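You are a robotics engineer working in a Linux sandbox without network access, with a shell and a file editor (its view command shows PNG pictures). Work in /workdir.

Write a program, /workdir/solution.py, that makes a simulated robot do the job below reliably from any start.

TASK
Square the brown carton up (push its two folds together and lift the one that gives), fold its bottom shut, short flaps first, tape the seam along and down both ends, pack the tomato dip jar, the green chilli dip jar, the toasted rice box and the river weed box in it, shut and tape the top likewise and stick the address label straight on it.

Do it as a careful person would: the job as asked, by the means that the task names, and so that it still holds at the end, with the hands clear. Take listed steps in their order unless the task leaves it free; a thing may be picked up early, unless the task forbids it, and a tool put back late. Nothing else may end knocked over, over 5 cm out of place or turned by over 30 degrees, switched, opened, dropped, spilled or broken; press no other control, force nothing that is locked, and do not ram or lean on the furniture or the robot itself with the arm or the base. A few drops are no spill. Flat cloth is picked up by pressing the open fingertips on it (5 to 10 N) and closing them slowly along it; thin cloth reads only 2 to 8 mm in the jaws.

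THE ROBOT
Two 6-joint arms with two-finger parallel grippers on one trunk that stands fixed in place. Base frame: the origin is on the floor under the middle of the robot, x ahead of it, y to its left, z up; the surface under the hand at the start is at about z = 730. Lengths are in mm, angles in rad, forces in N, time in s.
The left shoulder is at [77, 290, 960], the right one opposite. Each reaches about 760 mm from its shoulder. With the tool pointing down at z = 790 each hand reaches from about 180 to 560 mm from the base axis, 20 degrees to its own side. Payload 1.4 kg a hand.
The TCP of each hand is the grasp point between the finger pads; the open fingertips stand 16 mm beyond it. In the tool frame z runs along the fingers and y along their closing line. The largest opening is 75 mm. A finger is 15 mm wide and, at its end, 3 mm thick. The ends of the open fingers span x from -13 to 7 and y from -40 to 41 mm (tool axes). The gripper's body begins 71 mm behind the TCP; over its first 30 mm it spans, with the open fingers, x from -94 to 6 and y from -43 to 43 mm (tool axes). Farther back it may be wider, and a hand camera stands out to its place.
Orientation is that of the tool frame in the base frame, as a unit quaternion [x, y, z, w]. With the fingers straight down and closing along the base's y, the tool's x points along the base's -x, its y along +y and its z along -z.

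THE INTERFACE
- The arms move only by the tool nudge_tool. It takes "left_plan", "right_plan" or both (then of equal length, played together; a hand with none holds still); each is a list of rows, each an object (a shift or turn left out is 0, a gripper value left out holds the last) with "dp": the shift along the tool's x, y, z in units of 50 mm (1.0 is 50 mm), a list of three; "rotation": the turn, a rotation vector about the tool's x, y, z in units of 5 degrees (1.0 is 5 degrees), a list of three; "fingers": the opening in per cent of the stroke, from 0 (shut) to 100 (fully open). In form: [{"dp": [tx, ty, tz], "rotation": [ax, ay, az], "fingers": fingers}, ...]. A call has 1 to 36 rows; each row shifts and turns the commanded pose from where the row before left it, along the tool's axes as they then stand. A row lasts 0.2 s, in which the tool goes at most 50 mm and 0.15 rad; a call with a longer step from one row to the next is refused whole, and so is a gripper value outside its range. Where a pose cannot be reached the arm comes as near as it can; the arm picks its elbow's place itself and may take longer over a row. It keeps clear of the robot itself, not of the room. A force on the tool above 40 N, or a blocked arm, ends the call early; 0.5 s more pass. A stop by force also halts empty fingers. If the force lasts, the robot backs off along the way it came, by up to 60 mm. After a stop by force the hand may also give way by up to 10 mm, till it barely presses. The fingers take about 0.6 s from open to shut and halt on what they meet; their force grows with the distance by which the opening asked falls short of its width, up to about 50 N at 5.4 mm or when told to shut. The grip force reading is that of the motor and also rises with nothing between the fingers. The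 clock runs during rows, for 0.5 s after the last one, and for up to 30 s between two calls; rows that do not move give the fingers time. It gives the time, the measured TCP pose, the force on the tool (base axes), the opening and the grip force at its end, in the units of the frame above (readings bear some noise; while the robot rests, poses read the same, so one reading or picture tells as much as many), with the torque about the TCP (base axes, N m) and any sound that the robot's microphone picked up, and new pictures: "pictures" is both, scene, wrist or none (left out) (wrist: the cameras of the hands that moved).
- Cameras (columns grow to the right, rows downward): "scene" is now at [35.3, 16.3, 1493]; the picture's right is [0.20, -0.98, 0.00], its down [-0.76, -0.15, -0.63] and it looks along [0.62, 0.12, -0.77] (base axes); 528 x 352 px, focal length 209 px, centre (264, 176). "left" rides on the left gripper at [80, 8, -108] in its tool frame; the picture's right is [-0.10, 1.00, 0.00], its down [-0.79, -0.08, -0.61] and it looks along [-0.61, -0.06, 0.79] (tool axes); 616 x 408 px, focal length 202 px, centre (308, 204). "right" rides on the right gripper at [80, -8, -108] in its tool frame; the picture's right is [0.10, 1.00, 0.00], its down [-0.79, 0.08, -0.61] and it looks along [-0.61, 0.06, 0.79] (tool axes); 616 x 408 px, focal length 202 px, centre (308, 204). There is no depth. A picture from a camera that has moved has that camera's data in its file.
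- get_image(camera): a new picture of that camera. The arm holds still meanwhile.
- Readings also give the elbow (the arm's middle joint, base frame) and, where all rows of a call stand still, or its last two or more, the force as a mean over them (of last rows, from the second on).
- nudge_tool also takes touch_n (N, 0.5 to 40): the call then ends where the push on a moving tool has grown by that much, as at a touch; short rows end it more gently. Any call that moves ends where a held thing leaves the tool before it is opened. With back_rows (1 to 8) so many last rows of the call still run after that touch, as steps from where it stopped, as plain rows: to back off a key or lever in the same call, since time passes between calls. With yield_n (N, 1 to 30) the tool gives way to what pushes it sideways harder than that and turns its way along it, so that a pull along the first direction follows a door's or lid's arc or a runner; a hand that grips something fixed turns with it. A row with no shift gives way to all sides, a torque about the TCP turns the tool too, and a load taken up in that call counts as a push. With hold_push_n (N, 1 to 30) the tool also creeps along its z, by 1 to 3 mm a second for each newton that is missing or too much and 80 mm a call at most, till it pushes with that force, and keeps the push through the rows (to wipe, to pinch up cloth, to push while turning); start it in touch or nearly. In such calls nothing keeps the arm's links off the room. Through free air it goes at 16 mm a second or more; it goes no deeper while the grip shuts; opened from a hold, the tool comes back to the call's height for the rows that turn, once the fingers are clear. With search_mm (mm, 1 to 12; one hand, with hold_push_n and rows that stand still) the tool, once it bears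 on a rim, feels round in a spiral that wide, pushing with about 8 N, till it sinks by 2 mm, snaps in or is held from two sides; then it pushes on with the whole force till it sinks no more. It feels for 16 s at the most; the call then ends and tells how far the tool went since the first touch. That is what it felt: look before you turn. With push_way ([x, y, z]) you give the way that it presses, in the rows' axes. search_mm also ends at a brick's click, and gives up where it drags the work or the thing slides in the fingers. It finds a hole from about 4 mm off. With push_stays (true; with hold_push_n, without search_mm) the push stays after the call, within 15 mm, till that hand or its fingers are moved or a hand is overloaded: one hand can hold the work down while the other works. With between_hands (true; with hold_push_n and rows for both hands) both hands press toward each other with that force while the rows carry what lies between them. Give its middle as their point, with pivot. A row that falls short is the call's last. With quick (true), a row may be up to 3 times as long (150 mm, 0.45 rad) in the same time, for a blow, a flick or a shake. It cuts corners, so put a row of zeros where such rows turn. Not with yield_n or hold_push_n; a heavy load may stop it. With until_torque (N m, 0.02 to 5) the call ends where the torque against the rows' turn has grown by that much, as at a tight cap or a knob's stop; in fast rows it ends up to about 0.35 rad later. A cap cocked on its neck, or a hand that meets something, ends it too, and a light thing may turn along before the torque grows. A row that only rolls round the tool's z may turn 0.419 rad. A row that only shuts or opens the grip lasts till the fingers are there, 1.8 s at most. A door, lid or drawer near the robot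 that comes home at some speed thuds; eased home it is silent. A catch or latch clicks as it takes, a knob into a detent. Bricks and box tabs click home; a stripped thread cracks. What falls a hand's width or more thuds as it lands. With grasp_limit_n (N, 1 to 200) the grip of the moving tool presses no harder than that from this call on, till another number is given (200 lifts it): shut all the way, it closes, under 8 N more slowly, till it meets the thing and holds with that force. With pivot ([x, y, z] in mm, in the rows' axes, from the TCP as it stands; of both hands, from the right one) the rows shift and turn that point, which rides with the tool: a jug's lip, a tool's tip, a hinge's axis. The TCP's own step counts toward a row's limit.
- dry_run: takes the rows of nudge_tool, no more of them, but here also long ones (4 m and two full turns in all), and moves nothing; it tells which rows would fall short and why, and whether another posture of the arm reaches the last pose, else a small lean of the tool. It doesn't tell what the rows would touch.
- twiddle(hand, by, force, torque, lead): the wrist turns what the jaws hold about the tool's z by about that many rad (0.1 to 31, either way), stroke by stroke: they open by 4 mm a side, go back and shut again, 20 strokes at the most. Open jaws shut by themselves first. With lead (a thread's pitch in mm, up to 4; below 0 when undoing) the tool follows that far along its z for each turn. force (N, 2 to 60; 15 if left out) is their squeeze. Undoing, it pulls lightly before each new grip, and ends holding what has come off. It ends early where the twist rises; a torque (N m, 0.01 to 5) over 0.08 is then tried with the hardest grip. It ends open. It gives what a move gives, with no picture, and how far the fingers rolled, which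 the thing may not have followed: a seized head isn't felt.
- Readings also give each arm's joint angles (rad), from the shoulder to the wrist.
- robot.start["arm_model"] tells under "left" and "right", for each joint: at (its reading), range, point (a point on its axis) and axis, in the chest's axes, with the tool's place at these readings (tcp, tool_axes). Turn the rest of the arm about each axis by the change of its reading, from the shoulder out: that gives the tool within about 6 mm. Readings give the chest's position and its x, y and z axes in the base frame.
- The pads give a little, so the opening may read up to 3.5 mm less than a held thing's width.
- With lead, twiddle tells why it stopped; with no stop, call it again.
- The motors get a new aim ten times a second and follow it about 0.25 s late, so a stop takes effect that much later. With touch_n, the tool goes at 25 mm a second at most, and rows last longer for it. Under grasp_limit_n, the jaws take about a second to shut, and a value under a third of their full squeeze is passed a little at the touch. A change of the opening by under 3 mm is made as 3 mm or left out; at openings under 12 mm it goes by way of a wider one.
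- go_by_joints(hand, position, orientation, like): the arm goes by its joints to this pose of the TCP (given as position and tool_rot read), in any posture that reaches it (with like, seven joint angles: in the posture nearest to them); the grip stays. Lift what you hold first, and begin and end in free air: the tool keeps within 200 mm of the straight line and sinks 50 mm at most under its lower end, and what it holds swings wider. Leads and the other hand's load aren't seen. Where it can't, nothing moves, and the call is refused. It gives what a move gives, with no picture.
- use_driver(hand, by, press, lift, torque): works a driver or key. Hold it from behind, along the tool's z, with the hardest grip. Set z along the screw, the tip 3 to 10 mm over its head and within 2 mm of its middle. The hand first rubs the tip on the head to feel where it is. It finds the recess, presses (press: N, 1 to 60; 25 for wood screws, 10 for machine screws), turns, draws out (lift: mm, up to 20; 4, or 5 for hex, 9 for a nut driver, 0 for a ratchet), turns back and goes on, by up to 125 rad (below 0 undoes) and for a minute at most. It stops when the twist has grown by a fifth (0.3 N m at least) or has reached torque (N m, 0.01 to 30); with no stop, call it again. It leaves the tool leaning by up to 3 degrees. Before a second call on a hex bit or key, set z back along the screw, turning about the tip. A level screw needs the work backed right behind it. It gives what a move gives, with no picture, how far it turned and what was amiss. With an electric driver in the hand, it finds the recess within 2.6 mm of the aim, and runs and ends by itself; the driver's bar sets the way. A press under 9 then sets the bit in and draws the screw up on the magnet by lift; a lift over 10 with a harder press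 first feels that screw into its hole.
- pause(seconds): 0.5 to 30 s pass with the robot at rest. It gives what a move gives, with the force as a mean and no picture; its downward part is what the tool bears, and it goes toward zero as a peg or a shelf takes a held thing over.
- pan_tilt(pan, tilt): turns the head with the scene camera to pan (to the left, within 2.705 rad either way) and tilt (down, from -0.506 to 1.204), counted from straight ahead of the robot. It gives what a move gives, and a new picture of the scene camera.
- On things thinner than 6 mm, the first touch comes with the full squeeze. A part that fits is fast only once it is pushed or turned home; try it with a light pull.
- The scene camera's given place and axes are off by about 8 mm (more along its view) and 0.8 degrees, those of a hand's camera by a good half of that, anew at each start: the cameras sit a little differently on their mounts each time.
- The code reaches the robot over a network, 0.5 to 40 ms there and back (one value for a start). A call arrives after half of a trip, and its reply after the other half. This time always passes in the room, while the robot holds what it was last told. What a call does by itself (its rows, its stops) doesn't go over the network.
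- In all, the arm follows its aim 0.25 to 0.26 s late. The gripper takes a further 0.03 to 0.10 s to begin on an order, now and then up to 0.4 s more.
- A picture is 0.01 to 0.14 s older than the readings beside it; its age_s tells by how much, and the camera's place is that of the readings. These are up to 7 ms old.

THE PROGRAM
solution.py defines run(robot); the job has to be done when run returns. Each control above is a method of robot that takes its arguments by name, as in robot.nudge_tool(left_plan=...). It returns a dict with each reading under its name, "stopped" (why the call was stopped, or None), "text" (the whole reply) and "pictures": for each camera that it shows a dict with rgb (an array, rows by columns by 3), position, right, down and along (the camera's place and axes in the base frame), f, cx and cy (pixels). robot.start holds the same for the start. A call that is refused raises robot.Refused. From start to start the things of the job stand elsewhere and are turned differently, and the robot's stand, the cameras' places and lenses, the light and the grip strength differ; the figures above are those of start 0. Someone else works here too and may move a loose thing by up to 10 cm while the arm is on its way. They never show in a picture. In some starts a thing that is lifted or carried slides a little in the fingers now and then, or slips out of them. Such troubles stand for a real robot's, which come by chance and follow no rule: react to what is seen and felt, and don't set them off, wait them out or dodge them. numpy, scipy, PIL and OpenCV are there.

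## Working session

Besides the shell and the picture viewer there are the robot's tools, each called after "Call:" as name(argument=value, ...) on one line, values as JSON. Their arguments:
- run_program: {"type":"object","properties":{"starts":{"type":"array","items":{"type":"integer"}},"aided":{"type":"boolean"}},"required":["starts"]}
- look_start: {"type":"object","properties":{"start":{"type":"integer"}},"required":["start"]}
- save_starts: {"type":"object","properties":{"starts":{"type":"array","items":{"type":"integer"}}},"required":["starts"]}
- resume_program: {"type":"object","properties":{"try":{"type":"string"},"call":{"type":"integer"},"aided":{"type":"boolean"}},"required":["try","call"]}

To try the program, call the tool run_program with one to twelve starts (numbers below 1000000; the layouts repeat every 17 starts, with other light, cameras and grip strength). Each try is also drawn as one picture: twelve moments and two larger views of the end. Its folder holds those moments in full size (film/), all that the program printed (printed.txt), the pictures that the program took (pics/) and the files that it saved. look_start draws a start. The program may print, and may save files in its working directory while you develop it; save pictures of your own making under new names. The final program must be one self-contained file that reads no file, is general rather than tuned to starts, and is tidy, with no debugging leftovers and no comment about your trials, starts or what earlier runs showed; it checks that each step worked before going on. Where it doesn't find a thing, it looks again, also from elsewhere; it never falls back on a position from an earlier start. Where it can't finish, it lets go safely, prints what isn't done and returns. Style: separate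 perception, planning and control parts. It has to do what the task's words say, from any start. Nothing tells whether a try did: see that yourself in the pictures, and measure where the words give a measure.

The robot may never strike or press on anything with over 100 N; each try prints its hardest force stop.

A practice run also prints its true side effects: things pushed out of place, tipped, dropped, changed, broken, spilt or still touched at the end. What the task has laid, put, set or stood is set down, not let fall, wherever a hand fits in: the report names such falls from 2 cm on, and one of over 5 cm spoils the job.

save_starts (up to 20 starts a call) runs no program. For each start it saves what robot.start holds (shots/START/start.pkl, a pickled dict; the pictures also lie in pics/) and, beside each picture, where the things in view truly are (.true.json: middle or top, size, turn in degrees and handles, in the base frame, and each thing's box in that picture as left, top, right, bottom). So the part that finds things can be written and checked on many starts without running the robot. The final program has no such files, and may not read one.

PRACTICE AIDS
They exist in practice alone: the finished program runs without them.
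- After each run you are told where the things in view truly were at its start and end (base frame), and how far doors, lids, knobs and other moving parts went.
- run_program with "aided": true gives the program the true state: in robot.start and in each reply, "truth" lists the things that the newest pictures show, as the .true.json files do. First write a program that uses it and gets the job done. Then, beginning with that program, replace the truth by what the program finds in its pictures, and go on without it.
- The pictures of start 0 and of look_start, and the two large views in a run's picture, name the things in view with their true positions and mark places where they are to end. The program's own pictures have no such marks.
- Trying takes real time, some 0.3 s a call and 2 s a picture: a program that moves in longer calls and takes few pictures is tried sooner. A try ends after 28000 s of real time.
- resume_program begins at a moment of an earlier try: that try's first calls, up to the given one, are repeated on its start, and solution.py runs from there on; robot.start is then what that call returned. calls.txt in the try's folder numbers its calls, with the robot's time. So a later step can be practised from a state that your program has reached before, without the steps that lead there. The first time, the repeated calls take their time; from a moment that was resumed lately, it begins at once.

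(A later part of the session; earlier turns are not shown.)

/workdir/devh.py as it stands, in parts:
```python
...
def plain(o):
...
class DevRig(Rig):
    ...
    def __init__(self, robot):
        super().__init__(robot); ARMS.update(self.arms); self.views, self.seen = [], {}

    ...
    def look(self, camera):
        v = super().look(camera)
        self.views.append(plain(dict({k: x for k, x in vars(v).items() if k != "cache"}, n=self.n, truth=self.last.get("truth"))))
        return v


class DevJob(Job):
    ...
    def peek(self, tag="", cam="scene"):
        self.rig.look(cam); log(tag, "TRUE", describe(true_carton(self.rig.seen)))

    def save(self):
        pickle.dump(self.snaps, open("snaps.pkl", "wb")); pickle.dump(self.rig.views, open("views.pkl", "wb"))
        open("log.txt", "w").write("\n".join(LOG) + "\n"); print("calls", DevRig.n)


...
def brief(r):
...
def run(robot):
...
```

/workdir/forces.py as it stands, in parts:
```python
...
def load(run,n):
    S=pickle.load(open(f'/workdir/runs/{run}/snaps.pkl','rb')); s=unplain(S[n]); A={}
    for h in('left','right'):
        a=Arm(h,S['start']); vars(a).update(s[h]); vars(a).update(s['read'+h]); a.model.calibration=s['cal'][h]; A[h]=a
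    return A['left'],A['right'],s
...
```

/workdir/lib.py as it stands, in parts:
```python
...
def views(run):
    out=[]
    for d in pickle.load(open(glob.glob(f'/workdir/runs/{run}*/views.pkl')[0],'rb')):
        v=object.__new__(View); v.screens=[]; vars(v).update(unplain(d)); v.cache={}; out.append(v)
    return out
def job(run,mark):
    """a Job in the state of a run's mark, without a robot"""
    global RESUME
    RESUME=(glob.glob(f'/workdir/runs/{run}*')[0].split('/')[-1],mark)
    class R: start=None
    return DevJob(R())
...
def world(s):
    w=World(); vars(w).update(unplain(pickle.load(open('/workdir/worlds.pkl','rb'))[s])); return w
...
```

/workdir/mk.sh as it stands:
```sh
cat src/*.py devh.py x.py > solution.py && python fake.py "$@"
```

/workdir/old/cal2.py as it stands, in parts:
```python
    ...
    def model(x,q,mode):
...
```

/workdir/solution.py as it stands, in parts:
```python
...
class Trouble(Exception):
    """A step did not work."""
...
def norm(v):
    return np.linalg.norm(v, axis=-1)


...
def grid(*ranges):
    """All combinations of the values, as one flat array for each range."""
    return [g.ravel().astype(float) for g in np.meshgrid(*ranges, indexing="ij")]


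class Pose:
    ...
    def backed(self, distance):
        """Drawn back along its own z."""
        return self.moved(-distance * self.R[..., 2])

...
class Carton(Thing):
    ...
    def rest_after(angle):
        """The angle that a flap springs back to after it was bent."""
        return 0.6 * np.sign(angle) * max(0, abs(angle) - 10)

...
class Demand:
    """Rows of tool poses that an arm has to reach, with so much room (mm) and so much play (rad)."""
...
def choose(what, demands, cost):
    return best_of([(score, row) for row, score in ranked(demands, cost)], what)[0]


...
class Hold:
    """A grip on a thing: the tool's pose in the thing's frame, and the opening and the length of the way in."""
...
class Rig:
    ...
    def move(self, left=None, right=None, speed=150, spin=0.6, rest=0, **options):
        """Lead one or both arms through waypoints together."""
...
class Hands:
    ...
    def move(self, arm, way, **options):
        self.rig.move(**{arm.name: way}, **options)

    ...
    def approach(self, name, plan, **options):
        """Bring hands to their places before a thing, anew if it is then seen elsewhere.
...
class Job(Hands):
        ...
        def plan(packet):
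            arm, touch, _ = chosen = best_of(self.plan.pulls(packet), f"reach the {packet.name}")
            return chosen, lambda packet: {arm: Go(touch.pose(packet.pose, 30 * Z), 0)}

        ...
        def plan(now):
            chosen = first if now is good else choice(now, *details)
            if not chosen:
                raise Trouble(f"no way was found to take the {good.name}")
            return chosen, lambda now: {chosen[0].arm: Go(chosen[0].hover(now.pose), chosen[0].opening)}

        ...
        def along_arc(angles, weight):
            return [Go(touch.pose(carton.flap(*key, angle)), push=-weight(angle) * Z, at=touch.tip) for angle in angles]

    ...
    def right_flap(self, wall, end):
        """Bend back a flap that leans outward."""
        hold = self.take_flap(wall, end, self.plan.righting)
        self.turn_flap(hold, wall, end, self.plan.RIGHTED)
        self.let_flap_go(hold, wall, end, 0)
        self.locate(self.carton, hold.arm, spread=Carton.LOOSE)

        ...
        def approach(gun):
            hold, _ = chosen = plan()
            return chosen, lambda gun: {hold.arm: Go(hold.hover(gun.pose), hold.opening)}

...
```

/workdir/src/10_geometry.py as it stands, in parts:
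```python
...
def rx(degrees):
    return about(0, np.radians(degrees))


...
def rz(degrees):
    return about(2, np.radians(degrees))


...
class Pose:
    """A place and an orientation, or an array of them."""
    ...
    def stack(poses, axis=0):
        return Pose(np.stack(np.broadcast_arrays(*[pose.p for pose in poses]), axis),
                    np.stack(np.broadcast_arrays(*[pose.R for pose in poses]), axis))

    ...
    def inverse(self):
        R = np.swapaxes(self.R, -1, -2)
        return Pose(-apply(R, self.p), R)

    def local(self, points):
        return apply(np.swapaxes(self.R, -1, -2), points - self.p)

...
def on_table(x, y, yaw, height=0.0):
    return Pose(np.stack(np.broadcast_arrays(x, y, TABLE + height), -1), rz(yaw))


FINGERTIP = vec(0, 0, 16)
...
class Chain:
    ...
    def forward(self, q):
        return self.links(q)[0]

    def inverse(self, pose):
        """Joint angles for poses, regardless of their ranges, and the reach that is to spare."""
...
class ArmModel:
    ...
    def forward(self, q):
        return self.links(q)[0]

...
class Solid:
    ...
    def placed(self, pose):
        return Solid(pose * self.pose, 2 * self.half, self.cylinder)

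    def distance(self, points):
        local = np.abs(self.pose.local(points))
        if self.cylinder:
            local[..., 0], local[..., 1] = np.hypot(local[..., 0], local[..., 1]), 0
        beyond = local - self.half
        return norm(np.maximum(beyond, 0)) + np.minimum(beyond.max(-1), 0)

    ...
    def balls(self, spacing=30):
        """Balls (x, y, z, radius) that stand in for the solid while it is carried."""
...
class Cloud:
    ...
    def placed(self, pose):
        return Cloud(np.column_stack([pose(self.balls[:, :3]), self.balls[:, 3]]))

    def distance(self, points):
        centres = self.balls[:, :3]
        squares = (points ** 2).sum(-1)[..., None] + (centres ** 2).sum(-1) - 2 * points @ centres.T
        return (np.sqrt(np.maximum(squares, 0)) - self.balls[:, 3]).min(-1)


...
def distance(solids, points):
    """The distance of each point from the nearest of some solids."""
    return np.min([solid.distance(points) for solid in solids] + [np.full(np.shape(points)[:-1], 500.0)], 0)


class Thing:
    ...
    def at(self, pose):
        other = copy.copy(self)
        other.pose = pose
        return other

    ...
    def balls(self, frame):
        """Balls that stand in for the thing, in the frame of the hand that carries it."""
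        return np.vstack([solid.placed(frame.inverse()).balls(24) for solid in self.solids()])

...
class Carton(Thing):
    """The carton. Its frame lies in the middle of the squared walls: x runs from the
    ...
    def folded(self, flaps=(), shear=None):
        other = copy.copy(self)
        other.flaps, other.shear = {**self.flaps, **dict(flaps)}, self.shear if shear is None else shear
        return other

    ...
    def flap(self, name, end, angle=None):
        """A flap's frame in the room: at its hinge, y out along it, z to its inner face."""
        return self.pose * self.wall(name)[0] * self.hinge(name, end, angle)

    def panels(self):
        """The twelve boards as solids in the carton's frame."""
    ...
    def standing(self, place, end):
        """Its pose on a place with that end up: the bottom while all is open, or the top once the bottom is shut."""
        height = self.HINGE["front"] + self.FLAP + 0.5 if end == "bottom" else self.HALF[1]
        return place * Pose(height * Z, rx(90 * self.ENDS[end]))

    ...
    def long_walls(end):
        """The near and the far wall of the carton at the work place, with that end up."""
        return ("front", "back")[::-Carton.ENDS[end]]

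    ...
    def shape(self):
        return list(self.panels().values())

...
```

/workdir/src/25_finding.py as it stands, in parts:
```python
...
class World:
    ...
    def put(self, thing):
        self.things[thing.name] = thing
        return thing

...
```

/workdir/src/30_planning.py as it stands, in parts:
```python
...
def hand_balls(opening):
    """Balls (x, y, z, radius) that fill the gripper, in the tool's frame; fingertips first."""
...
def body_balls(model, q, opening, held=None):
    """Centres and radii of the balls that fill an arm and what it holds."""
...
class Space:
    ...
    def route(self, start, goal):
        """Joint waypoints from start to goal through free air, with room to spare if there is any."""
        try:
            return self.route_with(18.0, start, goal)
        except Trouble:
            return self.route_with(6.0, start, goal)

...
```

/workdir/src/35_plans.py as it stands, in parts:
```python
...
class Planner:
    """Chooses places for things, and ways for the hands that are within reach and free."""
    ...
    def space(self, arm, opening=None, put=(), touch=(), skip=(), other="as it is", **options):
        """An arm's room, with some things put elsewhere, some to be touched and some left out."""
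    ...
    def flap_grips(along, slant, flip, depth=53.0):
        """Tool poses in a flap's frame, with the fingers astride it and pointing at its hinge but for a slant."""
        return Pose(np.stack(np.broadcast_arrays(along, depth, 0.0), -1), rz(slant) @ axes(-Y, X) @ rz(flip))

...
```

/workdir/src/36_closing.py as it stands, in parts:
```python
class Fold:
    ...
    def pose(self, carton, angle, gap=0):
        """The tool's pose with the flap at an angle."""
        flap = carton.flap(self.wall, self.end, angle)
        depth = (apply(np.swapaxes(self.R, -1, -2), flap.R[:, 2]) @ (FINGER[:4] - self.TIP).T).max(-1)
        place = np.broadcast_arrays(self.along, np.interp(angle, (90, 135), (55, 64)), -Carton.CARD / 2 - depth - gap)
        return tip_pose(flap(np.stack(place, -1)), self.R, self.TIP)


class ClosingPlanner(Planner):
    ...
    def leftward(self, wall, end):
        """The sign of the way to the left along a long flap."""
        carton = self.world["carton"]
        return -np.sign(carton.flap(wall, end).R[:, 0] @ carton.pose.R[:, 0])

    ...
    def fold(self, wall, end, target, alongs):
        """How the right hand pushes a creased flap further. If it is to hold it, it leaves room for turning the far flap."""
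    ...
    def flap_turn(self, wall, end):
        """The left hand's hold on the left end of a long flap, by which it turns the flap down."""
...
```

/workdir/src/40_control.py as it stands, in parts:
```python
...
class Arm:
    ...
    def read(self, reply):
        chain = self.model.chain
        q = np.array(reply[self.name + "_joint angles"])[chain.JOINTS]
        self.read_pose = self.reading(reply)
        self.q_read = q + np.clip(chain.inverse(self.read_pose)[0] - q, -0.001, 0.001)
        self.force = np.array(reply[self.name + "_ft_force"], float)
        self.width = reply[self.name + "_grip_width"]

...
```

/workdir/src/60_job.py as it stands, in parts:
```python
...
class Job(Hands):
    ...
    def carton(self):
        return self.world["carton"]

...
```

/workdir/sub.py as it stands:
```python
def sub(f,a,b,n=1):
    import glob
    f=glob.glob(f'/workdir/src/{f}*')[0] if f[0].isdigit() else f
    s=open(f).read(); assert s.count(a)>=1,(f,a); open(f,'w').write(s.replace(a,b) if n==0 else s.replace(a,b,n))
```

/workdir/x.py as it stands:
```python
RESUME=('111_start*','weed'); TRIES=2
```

```bash
cd /workdir && cat > /tmp/s.py <<'E'
from lib import *
j=job('115_start11','weed'); P=j.plan
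c=j.carton.at(Pose((482,-129,780),rz(-51)@rx(90))).folded({('left','top'):50,('right','top'):85}); j.world.put(c)
hold=P.flap_turn('front','top'); j.left.holds=(c,hold); j.left.q_goal=j.left.model.inverse(c.flap('front','top')*hold.pose)[0]
f=P.fold('left','top',97,(-30,-38)); print(brief(f))
pan={k:p.placed(c.pose) for k,p in c.panels().items()}
for a in (50,65,80,97,102):
    ce,r=j.right.balls([f.pose(c,a)],0); ce=ce[0]
    o=[]
    for k in (('back','top'),('front','top'),('left','wall')):
        d=pan[k].distance(ce)-r; i=d.argmin(); o.append(f"{k} {d[i]:.0f} ball{i} {c.flap('back','top',0).local(ce[i]).round(0)}")
    print(a,*o)
print(len(hand_balls(0)))
E
python - < /tmp/s.py; grep -n "Lt=\|Bt=" runs/111_start{3,7,9}/log.txt runs/109*/log.txt runs/10[5-8]*/log.txt 2>/dev/null | grep -o "TRUE.*" | grep -o "Bt=-[0-9]*\|Fb=-[0-9]*" | sort | uniq -c
```

```text
Fold(left -30.0 z[ -8.  44. -89.] x[-61. -73. -30.])
50 ('back', 'top') 26 ball18 [57. 79. 36.] ('front', 'top') 50 ball26 [ 46. 121. 106.] ('left', 'wall') 53 ball1 [69. 39. 41.]
65 ('back', 'top') 24 ball25 [43. 95. 33.] ('front', 'top') 43 ball26 [ 36. 109. 106.] ('left', 'wall') 53 ball1 [59. 28. 41.]
80 ('back', 'top') 19 ball25 [36. 81. 33.] ('front', 'top') 35 ball26 [ 30.  95. 106.] ('left', 'wall') 51 ball0 [55. 17. 51.]
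97 ('back', 'top') 13 ball41 [38. 95. 22.] ('front', 'top') 31 ball26 [ 26.  78. 106.] ('left', 'wall') 51 ball0 [51. -0. 51.]
102 ('back', 'top') 10 ball41 [37. 90. 22.] ('front', 'top') 31 ball26 [ 26.  72. 106.] ('left', 'wall') 51 ball0 [51. -6. 51.]
49
```

```bash
cd /workdir && cat >> /tmp/s.py <<'E'
R=j.right
for name,start,cc,goal in (('park',f.pose(c,85,40),c.folded({('left','top'):85,('front','top'):48}),Planner.PARKS['right']),):
    j.world.put(cc); j.left.q_goal=j.left.model.inverse(cc.flap('front','top')*hold.pose)[0]
    R.q_goal=R.model.inverse(start)[0]; R.fingers=0; R.width=0
    sp=P.space(R,0); way=sp.route(R.q_goal,R.model.inverse(goal)[0]); print(len(way))
    qs=np.vstack([np.linspace(a,b,25) for a,b in zip([R.q_goal]+way,way)])
    for q in qs[:30]:
        ce,r=sp.balls(q); d=pan['back','top'].distance(ce)-r; i=d.argmin(); print(R.model.forward(q)(FINGERTIP).round(0),f"{d[i]:.0f} ball{i}",c.flap('back','top',0).local(ce[i]).round(0))
E
python - < /tmp/s.py | tail -31 | head -16; python - <<'E'
import json,glob
for l in open('/workdir/runs/115_start11/calls.txt').read().split('\n')[1000:1012]: print(l[:200])
E
ls runs/115_start11/film
```

```text
2
[ 421. -107.  874.] 28 ball18 [43. 88. 36.]
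[ 422. -108.  876.] 29 ball18 [42. 90. 35.]
[ 422. -109.  879.] 30 ball18 [41. 93. 35.]
[ 423. -110.  881.] 30 ball12 [44. 77. 37.]
[ 423. -111.  883.] 30 ball12 [43. 79. 36.]
[ 423. -112.  885.] 30 ball12 [42. 81. 36.]
[ 424. -113.  888.] 30 ball12 [41. 83. 35.]
[ 424. -114.  890.] 30 ball12 [40. 86. 35.]
[ 424. -115.  892.] 30 ball12 [38. 88. 34.]
[ 425. -116.  894.] 31 ball12 [37. 90. 34.]
[ 425. -117.  896.] 30 ball6 [41. 79. 35.]
[ 425. -119.  899.] 30 ball6 [40. 81. 34.]
[ 425. -120.  901.] 30 ball6 [39. 84. 34.]
[ 426. -121.  903.] 30 ball6 [38. 86. 33.]
[ 426. -122.  905.] 31 ball6 [37. 88. 33.]
1001 1313.5 s nudge_tool
1002 1314.8 s nudge_tool
1003 1319.3 s nudge_tool
1004 1321.4 s nudge_tool
1005 1325.9 s nudge_tool
1006 1326.6 s go_by_joints
1007 1329.5 s nudge_tool
1008 1333.8 s nudge_tool
1009 1335.0 s nudge_tool
1010 1336.1 s nudge_tool
1011 1339.7 s nudge_tool
1012 1344.2 s nudge_tool
00_1201s.png
01_1223s.png
02_1248s.png
03_1273s.png
04_1306s.png
05_1361s.png
06_1384s.png
07_1393s.png
08_1403s.png
09_1443s.png
10_1560s.png
11_1561s.png
```

```bash
cd /workdir && cat > /tmp/s.py <<'E'
from lib import *
j=job('115_start11','weed'); P=j.plan
for end in ('top','bottom'):
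 for place in ((482,-129,-51),(500,-150,-47),(475,-105,-53),(510,-110,-50)):
  c=Carton(Carton().standing(on_table(*place),end),90).folded({('left',end):60}); j.world.put(c)
  near,far=Carton.long_walls(end); lw=P.leftward(far,end); print(end,place)
  for al in (85,92):
   o=[]
   for slant in range(60,91,5):
    best=None
    for flip in (0,180):
        g=P.flap_grips(lw*al,-lw*slant,flip,60)
        way=Pose.stack([c.flap(far,end,a)*g for a in (0,42,66,76)])
        q,m=j.left.model.inverse(way); ce,r=body_balls(j.left.model,q,4)
        d=(c.panels()[near,end].placed(c.pose).distance(ce)-r).min(1)
        dl=(c.panels()['left','wall'].placed(c.pose).distance(ce)-r).min(1)
        if best is None or m.min()>best[0]: best=(m.min(),f"{slant}: m{m[0]:.2f},{m[2]:.2f},{m[3]:.2f} d{d[2]:.0f},{d[3]:.0f}")
    o.append(best[1])
   print('  ',al,' | '.join(o))
E
python - < /tmp/s.py | cut -c1-260
```

```text
top (482, -129, -51)
   85 60: m0.58,0.37,0.18 d-11,-14 | 65: m0.50,0.26,0.09 d-10,-14 | 70: m0.42,0.16,0.02 d-4,-6 | 75: m0.36,0.07,-0.05 d4,2 | 80: m0.32,-0.01,-0.11 d12,10 | 85: m0.29,-0.09,-0.16 d20,18 | 90: m0.11,-0.16,-0.21 d29,27
   92 60: m0.55,0.35,0.15 d-11,-14 | 65: m0.46,0.24,0.07 d-6,-7 | 70: m0.39,0.14,-0.00 d2,1 | 75: m0.33,0.05,-0.07 d10,9 | 80: m0.29,-0.04,-0.13 d19,17 | 85: m0.26,-0.11,-0.19 d27,25 | 90: m0.09,-0.18,-0.23 d35,33
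top (500, -150, -47)
   85 60: m0.66,0.50,0.31 d-11,-14 | 65: m0.58,0.38,0.22 d-10,-14 | 70: m0.50,0.28,0.14 d-4,-6 | 75: m0.44,0.18,0.07 d4,2 | 80: m0.40,0.09,0.01 d12,10 | 85: m0.32,0.01,-0.05 d20,18 | 90: m0.15,-0.06,-0.10 d29,27
   92 60: m0.63,0.48,0.29 d-11,-14 | 65: m0.54,0.36,0.20 d-6,-7 | 70: m0.47,0.26,0.12 d2,1 | 75: m0.41,0.16,0.05 d10,9 | 80: m0.36,0.07,-0.02 d19,17 | 85: m0.30,-0.01,-0.08 d27,25 | 90: m0.13,-0.09,-0.13 d35,33
top (475, -105, -53)
   85 60: m0.52,0.26,0.08 d-11,-14 | 65: m0.44,0.18,-0.00 d-10,-14 | 70: m0.37,0.08,-0.07 d-4,-6 | 75: m0.31,-0.01,-0.14 d4,2 | 80: m0.27,-0.09,-0.20 d12,10 | 85: m0.24,-0.17,-0.24 d20,18 | 90: m0.07,-0.24,-0.29 d29,27
   92 60: m0.49,0.23,0.05 d-11,-14 | 65: m0.41,0.15,-0.03 d-6,-7 | 70: m0.34,0.06,-0.10 d2,1 | 75: m0.28,-0.03,-0.16 d10,9 | 80: m0.24,-0.12,-0.22 d19,17 | 85: m0.21,-0.19,-0.27 d27,25 | 90: m0.06,-0.26,-0.31 d35,33
top (510, -110, -50)
   85 60: m0.64,0.37,0.18 d-11,-14 | 65: m0.56,0.27,0.10 d-10,-14 | 70: m0.49,0.17,0.03 d-4,-6 | 75: m0.43,0.09,-0.03 d4,2 | 80: m0.38,0.01,-0.09 d12,10 | 85: m0.32,-0.07,-0.14 d20,18 | 90: m0.14,-0.13,-0.18 d29,27
   92 60: m0.61,0.35,0.15 d-11,-14 | 65: m0.53,0.25,0.08 d-6,-7 | 70: m0.45,0.15,0.01 d2,1 | 75: m0.40,0.06,-0.06 d10,9 | 80: m0.35,-0.02,-0.11 d19,17 | 85: m0.31,-0.09,-0.16 d27,25 | 90: m0.12,-0.16,-0.21 d35,33
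bottom (482, -129, -51)
   85 60: m0.72,0.38,0.37 d-11,-14 | 65: m0.62,0.32,0.32 d-10,-14 | 70: m0.53,0.27,0.25 d-4,-6 | 75: m0.45,0.23,0.18 d4,2 | 80: m0.38,0.20,0.12 d12,10 | 85: m0.33,0.16,0.07 d20,18 | 90: m0.29,0.09,0.02 d29,27
   92 60: m0.69,0.35,0.34 d-11,-14 | 65: m0.59,0.29,0.29 d-6,-7 | 70: m0.50,0.24,0.23 d2,1 | 75: m0.42,0.20,0.16 d10,9 | 80: m0.35,0.17,0.10 d19,17 | 85: m0.30,0.15,0.05 d27,25 | 90: m0.26,0.07,-0.00 d35,33
bottom (500, -150, -47)
   85 60: m0.80,0.56,0.51 d-11,-14 | 65: m0.70,0.49,0.42 d-10,-14 | 70: m0.60,0.43,0.35 d-4,-6 | 75: m0.52,0.38,0.28 d4,2 | 80: m0.46,0.32,0.21 d12,10 | 85: m0.40,0.24,0.16 d20,18 | 90: m0.36,0.16,0.10 d29,27
   92 60: m0.77,0.52,0.49 d-11,-14 | 65: m0.66,0.46,0.40 d-6,-7 | 70: m0.57,0.40,0.33 d2,1 | 75: m0.49,0.35,0.26 d10,9 | 80: m0.42,0.30,0.19 d19,17 | 85: m0.37,0.22,0.14 d27,25 | 90: m0.33,0.14,0.08 d35,33
bottom (475, -105, -53)
   85 60: m0.66,0.26,0.24 d-11,-14 | 65: m0.56,0.20,0.19 d-10,-14 | 70: m0.48,0.16,0.16 d-4,-6 | 75: m0.40,0.13,0.11 d4,2 | 80: m0.33,0.10,0.06 d12,10 | 85: m0.28,0.08,0.00 d20,18 | 90: m0.24,0.03,-0.04 d29,27
   92 60: m0.63,0.22,0.21 d-11,-14 | 65: m0.54,0.17,0.16 d-6,-7 | 70: m0.45,0.13,0.12 d2,1 | 75: m0.37,0.09,0.09 d10,9 | 80: m0.30,0.07,0.04 d19,17 | 85: m0.25,0.05,-0.02 d27,25 | 90: m0.21,0.01,-0.06 d35,33
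bottom (510, -110, -50)
   85 60: m0.78,0.40,0.38 d-11,-14 | 65: m0.68,0.34,0.32 d-10,-14 | 70: m0.59,0.29,0.26 d-4,-6 | 75: m0.51,0.26,0.19 d4,2 | 80: m0.44,0.23,0.14 d12,10 | 85: m0.39,0.18,0.09 d20,18 | 90: m0.35,0.11,0.04 d29,27
   92 60: m0.75,0.36,0.35 d-11,-14 | 65: m0.65,0.31,0.30 d-6,-7 | 70: m0.56,0.26,0.24 d2,1 | 75: m0.48,0.23,0.18 d10,9 | 80: m0.41,0.20,0.12 d19,17 | 85: m0.36,0.16,0.07 d27,25 | 90: m0.32,0.09,0.02 d35,33
```

```bash
cd /workdir && cat > /tmp/s.py <<'E'
from lib import *
j=job('115_start11','weed'); P=j.plan
for end in ('top',):
 for place in ((482,-129,-51),(475,-105,-53)):
  c=Carton(Carton().standing(on_table(*place),end),90).folded({('left',end):50}); j.world.put(c)
  near,far=Carton.long_walls(end); lw=P.leftward(far,end); print(end,place)
  for al,dp in ((85,60),(85,52),(92,60),(92,52),(92,46),(96,52),(96,46),(96,40)):
   o=[]
   for slant in range(55,76,5):
    best=None
    for flip in (0,180):
        g=P.flap_grips(lw*al,-lw*slant,flip,dp)
        way=Pose.stack([c.flap(far,end,a)*g for a in (0,42,64,70)])
        q,m=j.left.model.inverse(way); ce,r=body_balls(j.left.model,q,4); ce2,r2=body_balls(j.left.model,q[0],30)
        d=(c.panels()[near,end].placed(c.pose).distance(ce)-r).min(1)
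        dl=(c.panels()['left',end].placed(c.pose).distance(ce2)-r2).min()
        dd=(c.folded({('left',end):90}).panels()['left',end].placed(c.pose).distance(ce)-r).min(1)
        dw=(c.panels()['left','wall'].placed(c.pose).distance(ce)-r).min(1)
        if best is None or m.min()>best[0]: best=(m.min(),f"{slant}: m{m[3]:.2f} near{d[2]:.0f},{d[3]:.0f} L{dl:.0f} wedge{dd[2]:.0f},{dd[3]:.0f} w{dw[3]:.0f}")
    o.append(best[1])
   print('  ',al,dp,' | '.join(o))
E
python - < /tmp/s.py | cut -c1-260
```

```text
top (482, -129, -51)
   85 60 55: m0.40 near-9,-14 L17 wedge18,13 w15 | 60: m0.30 near-9,-14 L17 wedge18,12 w14 | 65: m0.20 near-8,-13 L17 wedge19,12 w13 | 70: m0.11 near-3,-6 L18 wedge18,11 w13 | 75: m0.02 near5,3 L18 wedge18,11 w12
   85 52 55: m0.39 near-9,-10 L11 wedge14,10 w12 | 60: m0.28 near-2,-7 L11 wedge15,10 w11 | 65: m0.19 near-1,-6 L11 wedge15,9 w11 | 70: m0.10 near3,-1 L12 wedge15,9 w10 | 75: m0.02 near9,6 L12 wedge14,8 w9
   92 60 55: m0.38 near-9,-14 L21 wedge18,13 w15 | 60: m0.27 near-9,-14 L22 wedge18,13 w15 | 65: m0.17 near-5,-7 L22 wedge19,13 w15 | 70: m0.08 near3,1 L22 wedge19,14 w14 | 75: m0.00 near11,9 L23 wedge20,13 w14
   92 52 55: m0.37 near-2,-7 L15 wedge14,10 w13 | 60: m0.26 near-2,-7 L15 wedge15,10 w12 | 65: m0.16 near1,-3 L16 wedge15,11 w12 | 70: m0.07 near7,4 L16 wedge16,11 w12 | 75: m-0.01 near15,12 L16 wedge16,11 w12
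   92 46 55: m0.36 near-3,-2 L11 wedge12,8 w11 | 60: m0.25 near4,-1 L11 wedge12,8 w10 | 65: m0.15 near6,2 L11 wedge13,9 w10 | 70: m0.07 near11,8 L11 wedge13,9 w10 | 75: m-0.01 near18,15 L12 wedge13,9 w10
   96 52 55: m0.36 near-2,-7 L18 wedge14,10 w14 | 60: m0.25 near-1,-6 L18 wedge15,10 w13 | 65: m0.15 near3,-0 L18 wedge15,11 w13 | 70: m0.06 near10,7 L19 wedge16,11 w13 | 75: m-0.02 near18,16 L19 wedge16,11 w12
   96 46 55: m0.34 near1,-1 L13 wedge12,8 w11 | 60: m0.24 near4,-1 L13 wedge12,8 w11 | 65: m0.14 near7,4 L14 wedge13,9 w11 | 70: m0.05 near14,11 L14 wedge13,9 w11 | 75: m-0.03 near21,18 L14 wedge13,9 w10
   96 40 55: m0.33 near1,1 L9 wedge9,6 w9 | 60: m0.23 near9,5 L9 wedge10,6 w9 | 65: m0.13 near12,8 L9 wedge10,7 w9 | 70: m0.05 near18,14 L9 wedge10,7 w9 | 75: m-0.03 near25,22 L10 wedge11,7 w8
top (475, -105, -53)
   85 60 55: m0.30 near-9,-14 L17 wedge18,13 w15 | 60: m0.20 near-9,-14 L17 wedge18,12 w14 | 65: m0.10 near-8,-13 L17 wedge19,12 w13 | 70: m0.02 near-3,-6 L18 wedge18,11 w13 | 75: m-0.06 near5,3 L18 wedge18,11 w12
   85 52 55: m0.29 near-9,-10 L11 wedge14,10 w12 | 60: m0.19 near-2,-7 L11 wedge15,10 w11 | 65: m0.09 near-1,-6 L11 wedge15,9 w11 | 70: m0.01 near3,-1 L12 wedge15,9 w10 | 75: m-0.07 near9,6 L12 wedge14,8 w9
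   92 60 55: m0.28 near-9,-14 L21 wedge18,13 w15 | 60: m0.18 near-9,-14 L22 wedge18,13 w15 | 65: m0.08 near-5,-7 L22 wedge19,13 w15 | 70: m-0.01 near3,1 L22 wedge19,14 w14 | 75: m-0.09 near11,9 L23 wedge20,13 w14
   92 52 55: m0.27 near-2,-7 L15 wedge14,10 w13 | 60: m0.16 near-2,-7 L15 wedge15,10 w12 | 65: m0.07 near1,-3 L16 wedge15,11 w12 | 70: m-0.02 near7,4 L16 wedge16,11 w12 | 75: m-0.09 near15,12 L16 wedge16,11 w12
   92 46 55: m0.26 near-3,-2 L11 wedge12,8 w11 | 60: m0.16 near4,-1 L11 wedge12,8 w10 | 65: m0.06 near6,2 L11 wedge13,9 w10 | 70: m-0.02 near11,8 L11 wedge13,9 w10 | 75: m-0.10 near18,15 L12 wedge13,9 w10
   96 52 55: m0.25 near-2,-7 L18 wedge14,10 w14 | 60: m0.15 near-1,-6 L18 wedge15,10 w13 | 65: m0.06 near3,-0 L18 wedge15,11 w13 | 70: m-0.03 near10,7 L19 wedge16,11 w13 | 75: m-0.11 near18,16 L19 wedge16,11 w12
   96 46 55: m0.24 near1,-1 L13 wedge12,8 w11 | 60: m0.14 near4,-1 L13 wedge12,8 w11 | 65: m0.05 near7,4 L14 wedge13,9 w11 | 70: m-0.03 near14,11 L14 wedge13,9 w11 | 75: m-0.11 near21,18 L14 wedge13,9 w10
   96 40 55: m0.23 near1,1 L9 wedge9,6 w9 | 60: m0.14 near9,5 L9 wedge10,6 w9 | 65: m0.04 near12,8 L9 wedge10,7 w9 | 70: m-0.04 near18,14 L9 wedge10,7 w9 | 75: m-0.12 near25,22 L10 wedge11,7 w8
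```

```bash
cd /workdir && cat > /tmp/e.py <<'E'
from sub import sub
sub('36', '''        carton = self.world["carton"].folded({("left", end): 60})
        slant, flip = grid(range(60, 91, 5), (0, 180))
        grips = self.flap_grips(self.leftward(wall, end) * 85, -self.leftward(wall, end) * slant, flip, 60)
        way = [carton.flap(wall, end, angle) * grips for angle in (None, 42, self.TURNED)]
        demands = [Demand(self.space(self.left, 30, put=[carton], other=None), [way[0].backed(55), way[0]], 6, 0.15),
                   Demand(self.space(self.left, 20, skip=[carton.name], other=None), way + [way[1].backed(55)], 10, 0.15)]
        return Hold(self.left, grips[choose("turn a long flap down", demands, np.abs(slant - 85) / 60)], 30, 55)''',
'''        carton = self.world["carton"].folded({("left", end): 60})
        slant, flip = grid(range(60, 91, 5), (0, 180))
        grips = self.flap_grips(self.leftward(wall, end) * 91, -self.leftward(wall, end) * slant, flip, 47)
        way = [carton.flap(wall, end, angle) * grips for angle in (None, 42, self.TURNED)]
        demands = [Demand(self.space(self.left, 30, put=[carton], other=None), [way[0].backed(55), way[0]], 6, 0.15),
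                   Demand(self.space(self.left, 20, skip=[carton.name], other=None), way + [way[1].backed(55)], 10, 0.15)]
        return Hold(self.left, grips[choose("turn a long flap down", demands, np.abs(slant - 85) / 60)], 30, 55)''')
sub('36', '''20.0, 92.0, 97.0, 146.0, 48.0, 76.0''', '''20.0, 92.0, 97.0, 146.0, 48.0, 69.0''')
sub('62', '''            if self.carton.flaps[key] < -13:
                self.right_flap(*key)
            carton, touch = self.approach("carton", plan, spread=Carton.LOOSE)
            start, rest = carton.flaps[key], Carton.rest_after(self.plan.CREASED)
''', '''            carton, touch = self.approach("carton", plan, spread=Carton.LOOSE)
            start, rest = carton.flaps[key], Carton.rest_after(self.plan.CREASED)
            if start < -9:
                self.right_flap(*key)
                continue
''')
sub('62', '''            self.move(arm, along_arc(np.linspace(start, self.plan.CREASED, 10)[1:], weight), speed=14)
''', '''            for angles in np.split(np.linspace(start, self.plan.CREASED, 10)[1:], 3):
                self.move(arm, along_arc(angles, weight), speed=14)
                if norm(arm.lag) > 20:
                    raise Trouble(f"the fingers came off the {wall} flap")
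''')
sub('62', "for least in (44, 34, 34, 34):", "for least in (44, 34, 34, 34, 34):")
E
python /tmp/e.py; : > x.py; ./mk.sh 11 5 | tail -8; echo "TRIES=2" > x.py;  cat src/*.py devh.py x.py > solution.py
```

```text
11 27s ok calls 637
5 26s ok calls 640
```

```bash
cd /workdir && ls -ld --time-style=full-iso runs/114* runs/115* | cut -c30-; ls -l --time-style=full-iso runs/115_start11/ | cut -c25- | head -12; uptime
```

```text
 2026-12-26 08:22:06.165059903 +0000 runs/114_start11
 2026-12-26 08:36:51.681097253 +0000 runs/115_start11

    27532 1970-01-01 00:00:00.000000000 +0000 calls.txt
     4096 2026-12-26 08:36:51.661097252 +0000 film
  1526639 1970-01-01 00:00:00.000000000 +0000 film.png
    23847 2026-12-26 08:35:39.313570234 +0000 log.txt
     4096 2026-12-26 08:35:39.250148909 +0000 pics
      169 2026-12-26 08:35:39.313570234 +0000 printed.txt
  2235190 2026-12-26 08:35:39.295200691 +0000 snaps.pkl
   178890 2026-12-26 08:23:43.091716633 +0000 solution.py
 27459586 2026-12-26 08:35:39.309094200 +0000 views.pkl
 08:40:24 up 11:46,  0 users,  load average: 0.58, 0.21, 0.06
```

```bash
cd /workdir && ls runs/115_start11/pics | head -5; df -h /workdir | tail -1; free -m | head -2; du -sh runs; : > x.py; cat src/*.py devh.py x.py > solution.py; python - <<'E'
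import subprocess,resource
subprocess.run(['python','fake.py','4'])
print(resource.getrusage(resource.RUSAGE_CHILDREN).ru_maxrss/1e3,'MB')
E
python -c "
import numpy,cv2,scipy.ndimage,scipy.spatial.transform,resource;print(resource.getrusage(resource.RUSAGE_SELF).ru_maxrss/1e3)"; grep -n "views" fake.py | head
```

```text
1008_right.json
1008_right.png
1009_scene.json
1009_scene.png
1012_right.json
/dev/vda        252G  5.0G   77G   7% /
               total        used        free      shared  buff/cache   available
Mem:            3984         363        3539          13         313        3620
3.5G	runs
4 24s ok calls 655
1502.912 MB
80.0
```

```bash
cd /workdir && cat > x.py <<'E'
import resource
_log=log; _m=[0]
def log(*a):
    r=resource.getrusage(resource.RUSAGE_SELF).ru_maxrss/1e3
    if r>_m[0]+40: print('MEM',round(r),DevRig.n,str(a)[:80]); _m[0]=r
    _log(*a)
E
./mk.sh 4 v | grep MEM; grep -n "def work_place" -A32 src/35_plans.py | grep -v '^[0-9]*-$'; sed -n 165,225p src/35_plans.py
```

```text
4 25s MEM 107 1 ('    ', 'L [235. 432. 985.] lag[0. 0. 0.] w75.0') MEM 719 4 ('plan', 'squaring_place', '2.0s', '<[ 440. -190.  730.] x[   0. -100.    0.] z[ MEM 1031 4 ('plan', 'move_away', '0.9s', 'Hold(right <[ 0.  0. 62.] x[-97. -26.   0.] z[    MEM 1503 39 ('plan', 'move_away', '1.0s', 'None') [655] undone [] calls 655
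101:    def work_place(self):
102-        """Where the carton stands for the work: x runs along it to the right, y away from the robot."""
103-        x, y, yaw = grid(range(470, 541, 5), range(-200, -99, 5), (-47, -50, -53, -56))
104-        places = on_table(x, y, yaw)[:, None]
105-        foot = places(np.column_stack(grid((-108, 0, 108), (-78, 78), (20,))))
106-        sweep = places(np.column_stack(grid((-118, 0, 118), (-90, 40, 125), (20,))))
107-        fixed = self.world.solids("table", "carton", *[good.name for good in GOODS])
108-        cost = np.hypot(1.5 * (x - 487), y + 130) + np.abs(yaw + 50) * 4
109-        cost += 4 * np.maximum(0, 15 - self.world.table.inset(foot).min(1))
110-        cost += 2 * np.maximum(0, 20 - distance(fixed, sweep).min(1))
111-        return places[np.argmin(cost), 0]
113-    @staticmethod
114-    def place_of(carton):
115-        return on_table(*carton.pose.p[:2], heading(carton.pose.R[:, 0]))
117-    def work_room(self, place):
118-        """The room that goods have to leave free for the standing carton, and for taking up the gun."""
119-        return [block((-128, 128), (-100, 150), (0, 200)).placed(place),
120-                block((-230, 130), (-150, 130), (0, 200)).placed(self.world["tape gun"].pose), *self.far_room(place)]
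122-    @staticmethod
123-    def far_room(place):
124-        """The room in which goods would be out of reach behind the standing carton."""
125-        return [block((545, 900), (-700, -10), (TABLE, TABLE + 200)), block((-128, 128), (90, 170), (0, 200)).placed(place)]
127-    @staticmethod
128-    def flat_frame(carton_pose):
129-        """The frame on the table under the flat carton's middle."""
130-        return on_table(*carton_pose(75 * X)[:2], heading(carton_pose.R[:, 0]))
132-    FOLD_HEIGHTS, FOLD_LEANS = {-1: 3.0, 1: 9.6}, {-1: 30, 1: 24}
133-    FOLD_WAYS = {-1: ((-192, 30), (-192, 3), (-180, 3), (-205, 25), (-280, 100)),

    @staticmethod
    def flap_room(frame):
        """How much farther from the robot the carton lies than a hand needs to get at its near flaps."""
        return frame.p[..., 0] - 414 - (heading(frame.R[..., 0]) + 90)

    def fold_pitches(self, frame):
        """How far each hand pitches forward to square the carton where it lies, or None if it cannot."""
        pitch_left, pitch_right = grid((0, 8, 16), (0, 8, 16))
        demands = self.fold_demands(frame, (pitch_left, pitch_right), ["carton"])
        if self.flap_room(frame) > 0 and self.world.table.inset(frame(vec((-200, -30, 0), (200, -30, 0)))).min() > 0:
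            for row, score in ranked(demands, (pitch_left + pitch_right) / 100):
                if score > 0.25:
                    return pitch_left[row], pitch_right[row]
        return None

    def squaring_place(self):
        """The flat frame at which to square the carton, and the haste of the way there."""
        carton, goods = self.world["carton"], self.world.goods()
        start = self.flat_frame(carton.pose)
        x, y, yaw, haste, pitch = grid(range(380, 541, 15), range(-280, -59, 15), range(-111, -68, 7), (1, 3), (0, 8))
        goals = on_table(x, y, yaw)
        outline = start.local(carton.pose(carton.outline()))
        fixed = self.world.solids("table", "carton", *[good.name for good in goods])
        rooms = self.squaring_room()
        room, gaps = np.full(len(x), 50.0), [good.gap(rooms, goals.inverse() * good.pose) for good in goods]
        for part in np.linspace(0.125, 1, 8):
            frames = slide(start, goals, part, haste)
            room = np.minimum(room, distance(fixed, frames[:, None](outline)).min(1) - min(15, 100 * part - 15))
            gaps = [np.minimum(gap, good.gap(rooms[:1], frames.inverse() * good.pose)) for gap, good in zip(gaps, goods)]
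        inset = self.world.table.inset(goals[:, None](vec((-200, -50, 0), (200, -50, 0)))).min(1)
        length, angle = start.gap(goals)
        cost = length / 600 + angle / 4 + pitch / 60 + np.abs(yaw + 90) / 200 + haste / 100
        cost += np.maximum(0, -room) / 10 + np.maximum(0, 20 - inset) / 25
        cost += sum(0.3 * (gap < 0) + np.clip(8 - gap, 0, 8) / 80 for gap in gaps)
        demands = self.fold_demands(goals, (pitch, 0 * pitch), ["carton", *[good.name for good in goods]])
        for demand in demands:
            demand.room = 18
        row = choose("square the carton", demands, np.where(self.flap_room(goals) > 8, cost, np.inf))
        return goals[row], haste[row]

    def carton_drag(self, start, goal):
        """A fingertip of each hand on the flat carton, to drag it from one flat frame to another."""
        frames = [slide(start, goal, np.array(part)) for part in (0, 0.5, 1)]
        carton, best = self.world["carton"], []
        points = np.column_stack(grid(range(-140, 141, 35), (-80, -40, 0, 40, 80), (8,)))
        places = np.array([frame(points) for frame in frames])
        points, places = (array[..., self.world.table.inset(places).min(0) > 20, :] for array in (points, places))
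        first, second = (index.astype(int) for index in grid(range(len(points)), range(len(points))))
        reach = [norm((places - arm.model.chain.base)[..., :2]).max(0) for arm in (self.left, self.right)]
        cost = np.abs(norm(points[first] - points[second]) - 190) + 0.5 * norm(points[first] + points[second])
        cost += 0.5 * np.maximum(0, reach[0][first] - 480) + 0.5 * np.maximum(0, reach[1][second] - 480)
        cost += np.maximum(0, 140 - (places[:, first, 1] - places[:, second, 1]).min(0))
        for i in np.argsort(cost)[:6]:
            room = {"touch": [World.TOP], "skip": [carton.name], "free_balls": FINGER_BALLS}
            for right, merit in self.press(self.right, points[second[i]], frames, self.space(self.right, 0, other=None, **room)):
                balls = self.right.balls([right.pose(frame) for frame in frames[:1] + frames], 0)
                for left, score in self.press(self.left, points[first[i]], frames, self.space(self.left, 0, other=balls, **room)):
                    best.append((min(merit, score) - cost[i] / 300, {self.left: left, self.right: right}))
        return best_of(best, "drag the carton")[0]
```

```bash
cd /workdir && cat > /tmp/e.py <<'E'
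from sub import sub
sub('10', '''    return np.min([solid.distance(points) for solid in solids] + [np.full(np.shape(points)[:-1], 500.0)], 0)''',
'''    flat = np.reshape(points, (-1, 3))
    least = np.full(len(flat), 500.0)
    for rows in (slice(first, first + 6000) for first in range(0, len(flat), 6000)):
        for solid in solids:
            least[rows] = np.minimum(least[rows], solid.distance(flat[rows]))
    return least.reshape(np.shape(points)[:-1])''')
E
python /tmp/e.py; ./mk.sh 4 v | grep MEM; sed -n 323,395p src/35_plans.py
```

```text
4 23s MEM 108 1 ('    ', 'L [235. 432. 985.] lag[0. 0. 0.] w75.0') MEM 160 4 ('plan', 'squaring_place', '2.1s', '<[ 440. -190.  730.] x[   0. -100.    0.] z[ [655] undone [] calls 655
    def good_grips(good):
        """Tool poses in a good's frame, and what each costs."""
        height = 2 * good.shape[0].half[2]
        if isinstance(good, Jar):
            yaw, pitch, along, lean = grid(range(0, 360, 15), (-30, -20, -10, 0, 15, 30, 45, 55, 62), (0,), (0,))
        else:
            yaw, pitch, along, lean = grid((90, 270), (-30, -20, -10, 0, 15, 30, 40, 48, 55), (-24, -12, 0, 12, 24),
                                           (-24, -12, 0, 12, 24))
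        place = np.stack([0 * yaw, along, height - 4 + 0 * yaw], -1)
        return Pose(place, ry(lean) @ down(yaw, pitch)), np.abs(pitch) / 150 + np.abs(along) / 120 + np.abs(lean) / 30

    @staticmethod
    def openings(good):
        """The openings with which a hand may come at a good, each with its cost."""
        return (75, 0), (2 * good.shape[0].half[0] + 14, 0.1)

    def pick_demand(self, good, arm, poses, opening):
        space = self.space(arm, opening, touch=[World.TOP], skip=[good.name], other=None)
        return Demand(space, [poses.backed(70), poses.backed(35), poses, poses.moved(30 * Z)], 10, 0.2)

    def picks(self, good, arm, count):
        """The best few holds of a hand on a good, each with its score."""
        grips, cost = self.good_grips(good)
        poses, found = good.pose * grips, []
        for opening, penalty in self.openings(good):
            lowest = poses.p[:, 2] + 16 * poses.R[:, 2, 2] - opening / 2 * np.abs(poses.R[:, 2, 1]) - TABLE
            found += [(Hold(arm, grips[row], opening, 70), score) for row, score in
                      ranked([self.pick_demand(good, arm, poses, opening)], np.where(lowest > 3, cost + penalty, np.inf), count)]
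        return sorted(found, key=lambda pair: -pair[1])[:count]

    def free_spots(self, good, rooms, better_not):
        """Poses on the table for a good, clear of all else and of some rooms, and what each costs."""
        table = self.world.table
        x, y, turn = grid(np.arange(34 - table.half[0], 120, 15), np.arange(table.half[1] - 34, -table.half[1], -15),
                          range(-90, 91, 30))
        spots = Pose(table.pose(np.column_stack([x, y, 0 * x])), rz(turn) @ good.pose.R)
        gap = np.minimum(good.gap(self.world.solids("table", good.name), spots) - 8, good.gap(rooms, spots) - 4)
        keep = (gap > 0) & (table.inset(spots[:, None](good.shape[0].vertices())).min(1) > 8)
        spots, gap = spots[keep], gap[keep]
        cost = norm(spots.p - good.pose.p) / 800 + np.maximum(0, 15 - gap) / 60 + np.abs(turn[keep]) / 900
        return spots, cost + 0.8 * (good.gap(better_not, spots) < 4)

    def move_away(self, good, rooms, better_not=()):
        """A hold on a good and a pose for it outside some rooms, or None if no hand can take it there."""
        return self.carry(good, *self.free_spots(good, rooms, better_not))

    def carry(self, good, spots, costs):
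        """The best hold on a good and the best of some poses to take it to, or None."""
        best = []
        for arm in (self.left, self.right):
            for hold, merit in self.picks(good, arm, 5):
                poses = spots * hold.settled(0.5)
                space = self.space(arm, min(hold.opening, 64), touch=[World.TOP], skip=[good.name], other=None)
                demand = Demand(space, [poses.moved(30 * Z), poses, poses.backed(60)], 12, 0.3)
                best += [(score + merit, hold, spots[row]) for row, score in ranked([demand], costs)]
        return max(best, key=lambda option: option[0])[1:] if best else None

    def pulls(self, packet):
        """Ways to drag a box nearer that is too far away to be gripped: a score, a hand, its touch, and the goal."""
        dx, dy = grid(range(-120, 121, 20), range(-120, 121, 20))
        shifts, solids, options = np.column_stack([dx, dy, 0 * dx]), self.world.solids("table", packet.name), []
        gap = np.min([packet.gap(solids, packet.pose.moved(part * shifts)) - 12 * part for part in (0.25, 0.5, 0.75, 1)], 0)
        shifts = shifts[(gap > min(0, packet.gap(solids)) - 3) & (np.hypot(dx, dy) > 30)
                        & (self.world.table.inset(packet.pose.p + shifts) > 50)]
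        for arm in (self.left, self.right):
            reach = norm((packet.pose.p + shifts - arm.model.chain.base)[:, :2])
            nearer = np.nonzero(reach < norm((packet.pose.p - arm.model.chain.base)[:2]) - 25)[0]
            for i in nearer[np.argsort(reach[nearer])[:4]]:
                point = packet.pose.local(packet.pose.p - 6 * unit(shifts[i])) + 2 * packet.shape[0].half[2] * Z
                goal, space = packet.pose.moved(shifts[i]), self.space(arm, 0, touch=[packet], other=None)
                options += [(score - reach[i] / 100, arm, touch, goal)
                            for touch, score in self.press(arm, point, [packet.pose, goal], space)]
        return options
```

```bash
cd /workdir && python - <<'E'
s=open('devh.py').read()
s=s.replace('self.views, self.seen = [], {}','self.views, self.seen = open("views.pkl", "wb"), {}')
s=s.replace('''        self.views.append(plain(dict({k: x for k, x in vars(v).items() if k != "cache"}, n=self.n, truth=self.last.get("truth"))))''','''        pickle.dump(plain(dict({k: x for k, x in vars(v).items() if k != "cache"}, n=self.n, truth=self.last.get("truth"))), self.views)''')
s=s.replace('; pickle.dump(self.rig.views, open("views.pkl", "wb"))','; self.rig.views.flush()')
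open('devh.py','w').write(s)
s=open('lib.py').read()
s=s.replace('''    for d in pickle.load(open(glob.glob(f'/workdir/runs/{run}*/views.pkl')[0],'rb')):
''','''    f=open(glob.glob(f'/workdir/runs/{run}*/views.pkl')[0],'rb'); ds=[]
    while f.peek(1):
        d=pickle.load(f); ds+=d if isinstance(d,list) else [d]
    for d in ds:
''')
open('lib.py','w').write(s)
E
: > x.py; ./mk.sh 8 | tail -2; echo "TRIES=2" > x.py;  cat src/*.py devh.py x.py > solution.py; (while true; do free -m | sed -n 2p; uptime; sleep 120; done > /tmp/mem.txt 2>&1 &) ; cat lr.sh
```

```text
8 21s ok calls 631
# lr.sh RUN : marks and troubles of each start of a run
for d in runs/$1_start*; do echo "$d: $(grep -E '\] (==|!!)|STOP|>> heard: [^rs]' $d/log.txt | sed -E 's/ [a-z_<>]+:[0-9]+//g; s/Trouble//; s/^\[([0-9]+)\] == (.*)/\2@\1/' | cut -c1-130 | tr '\n' ' ')"; done
```

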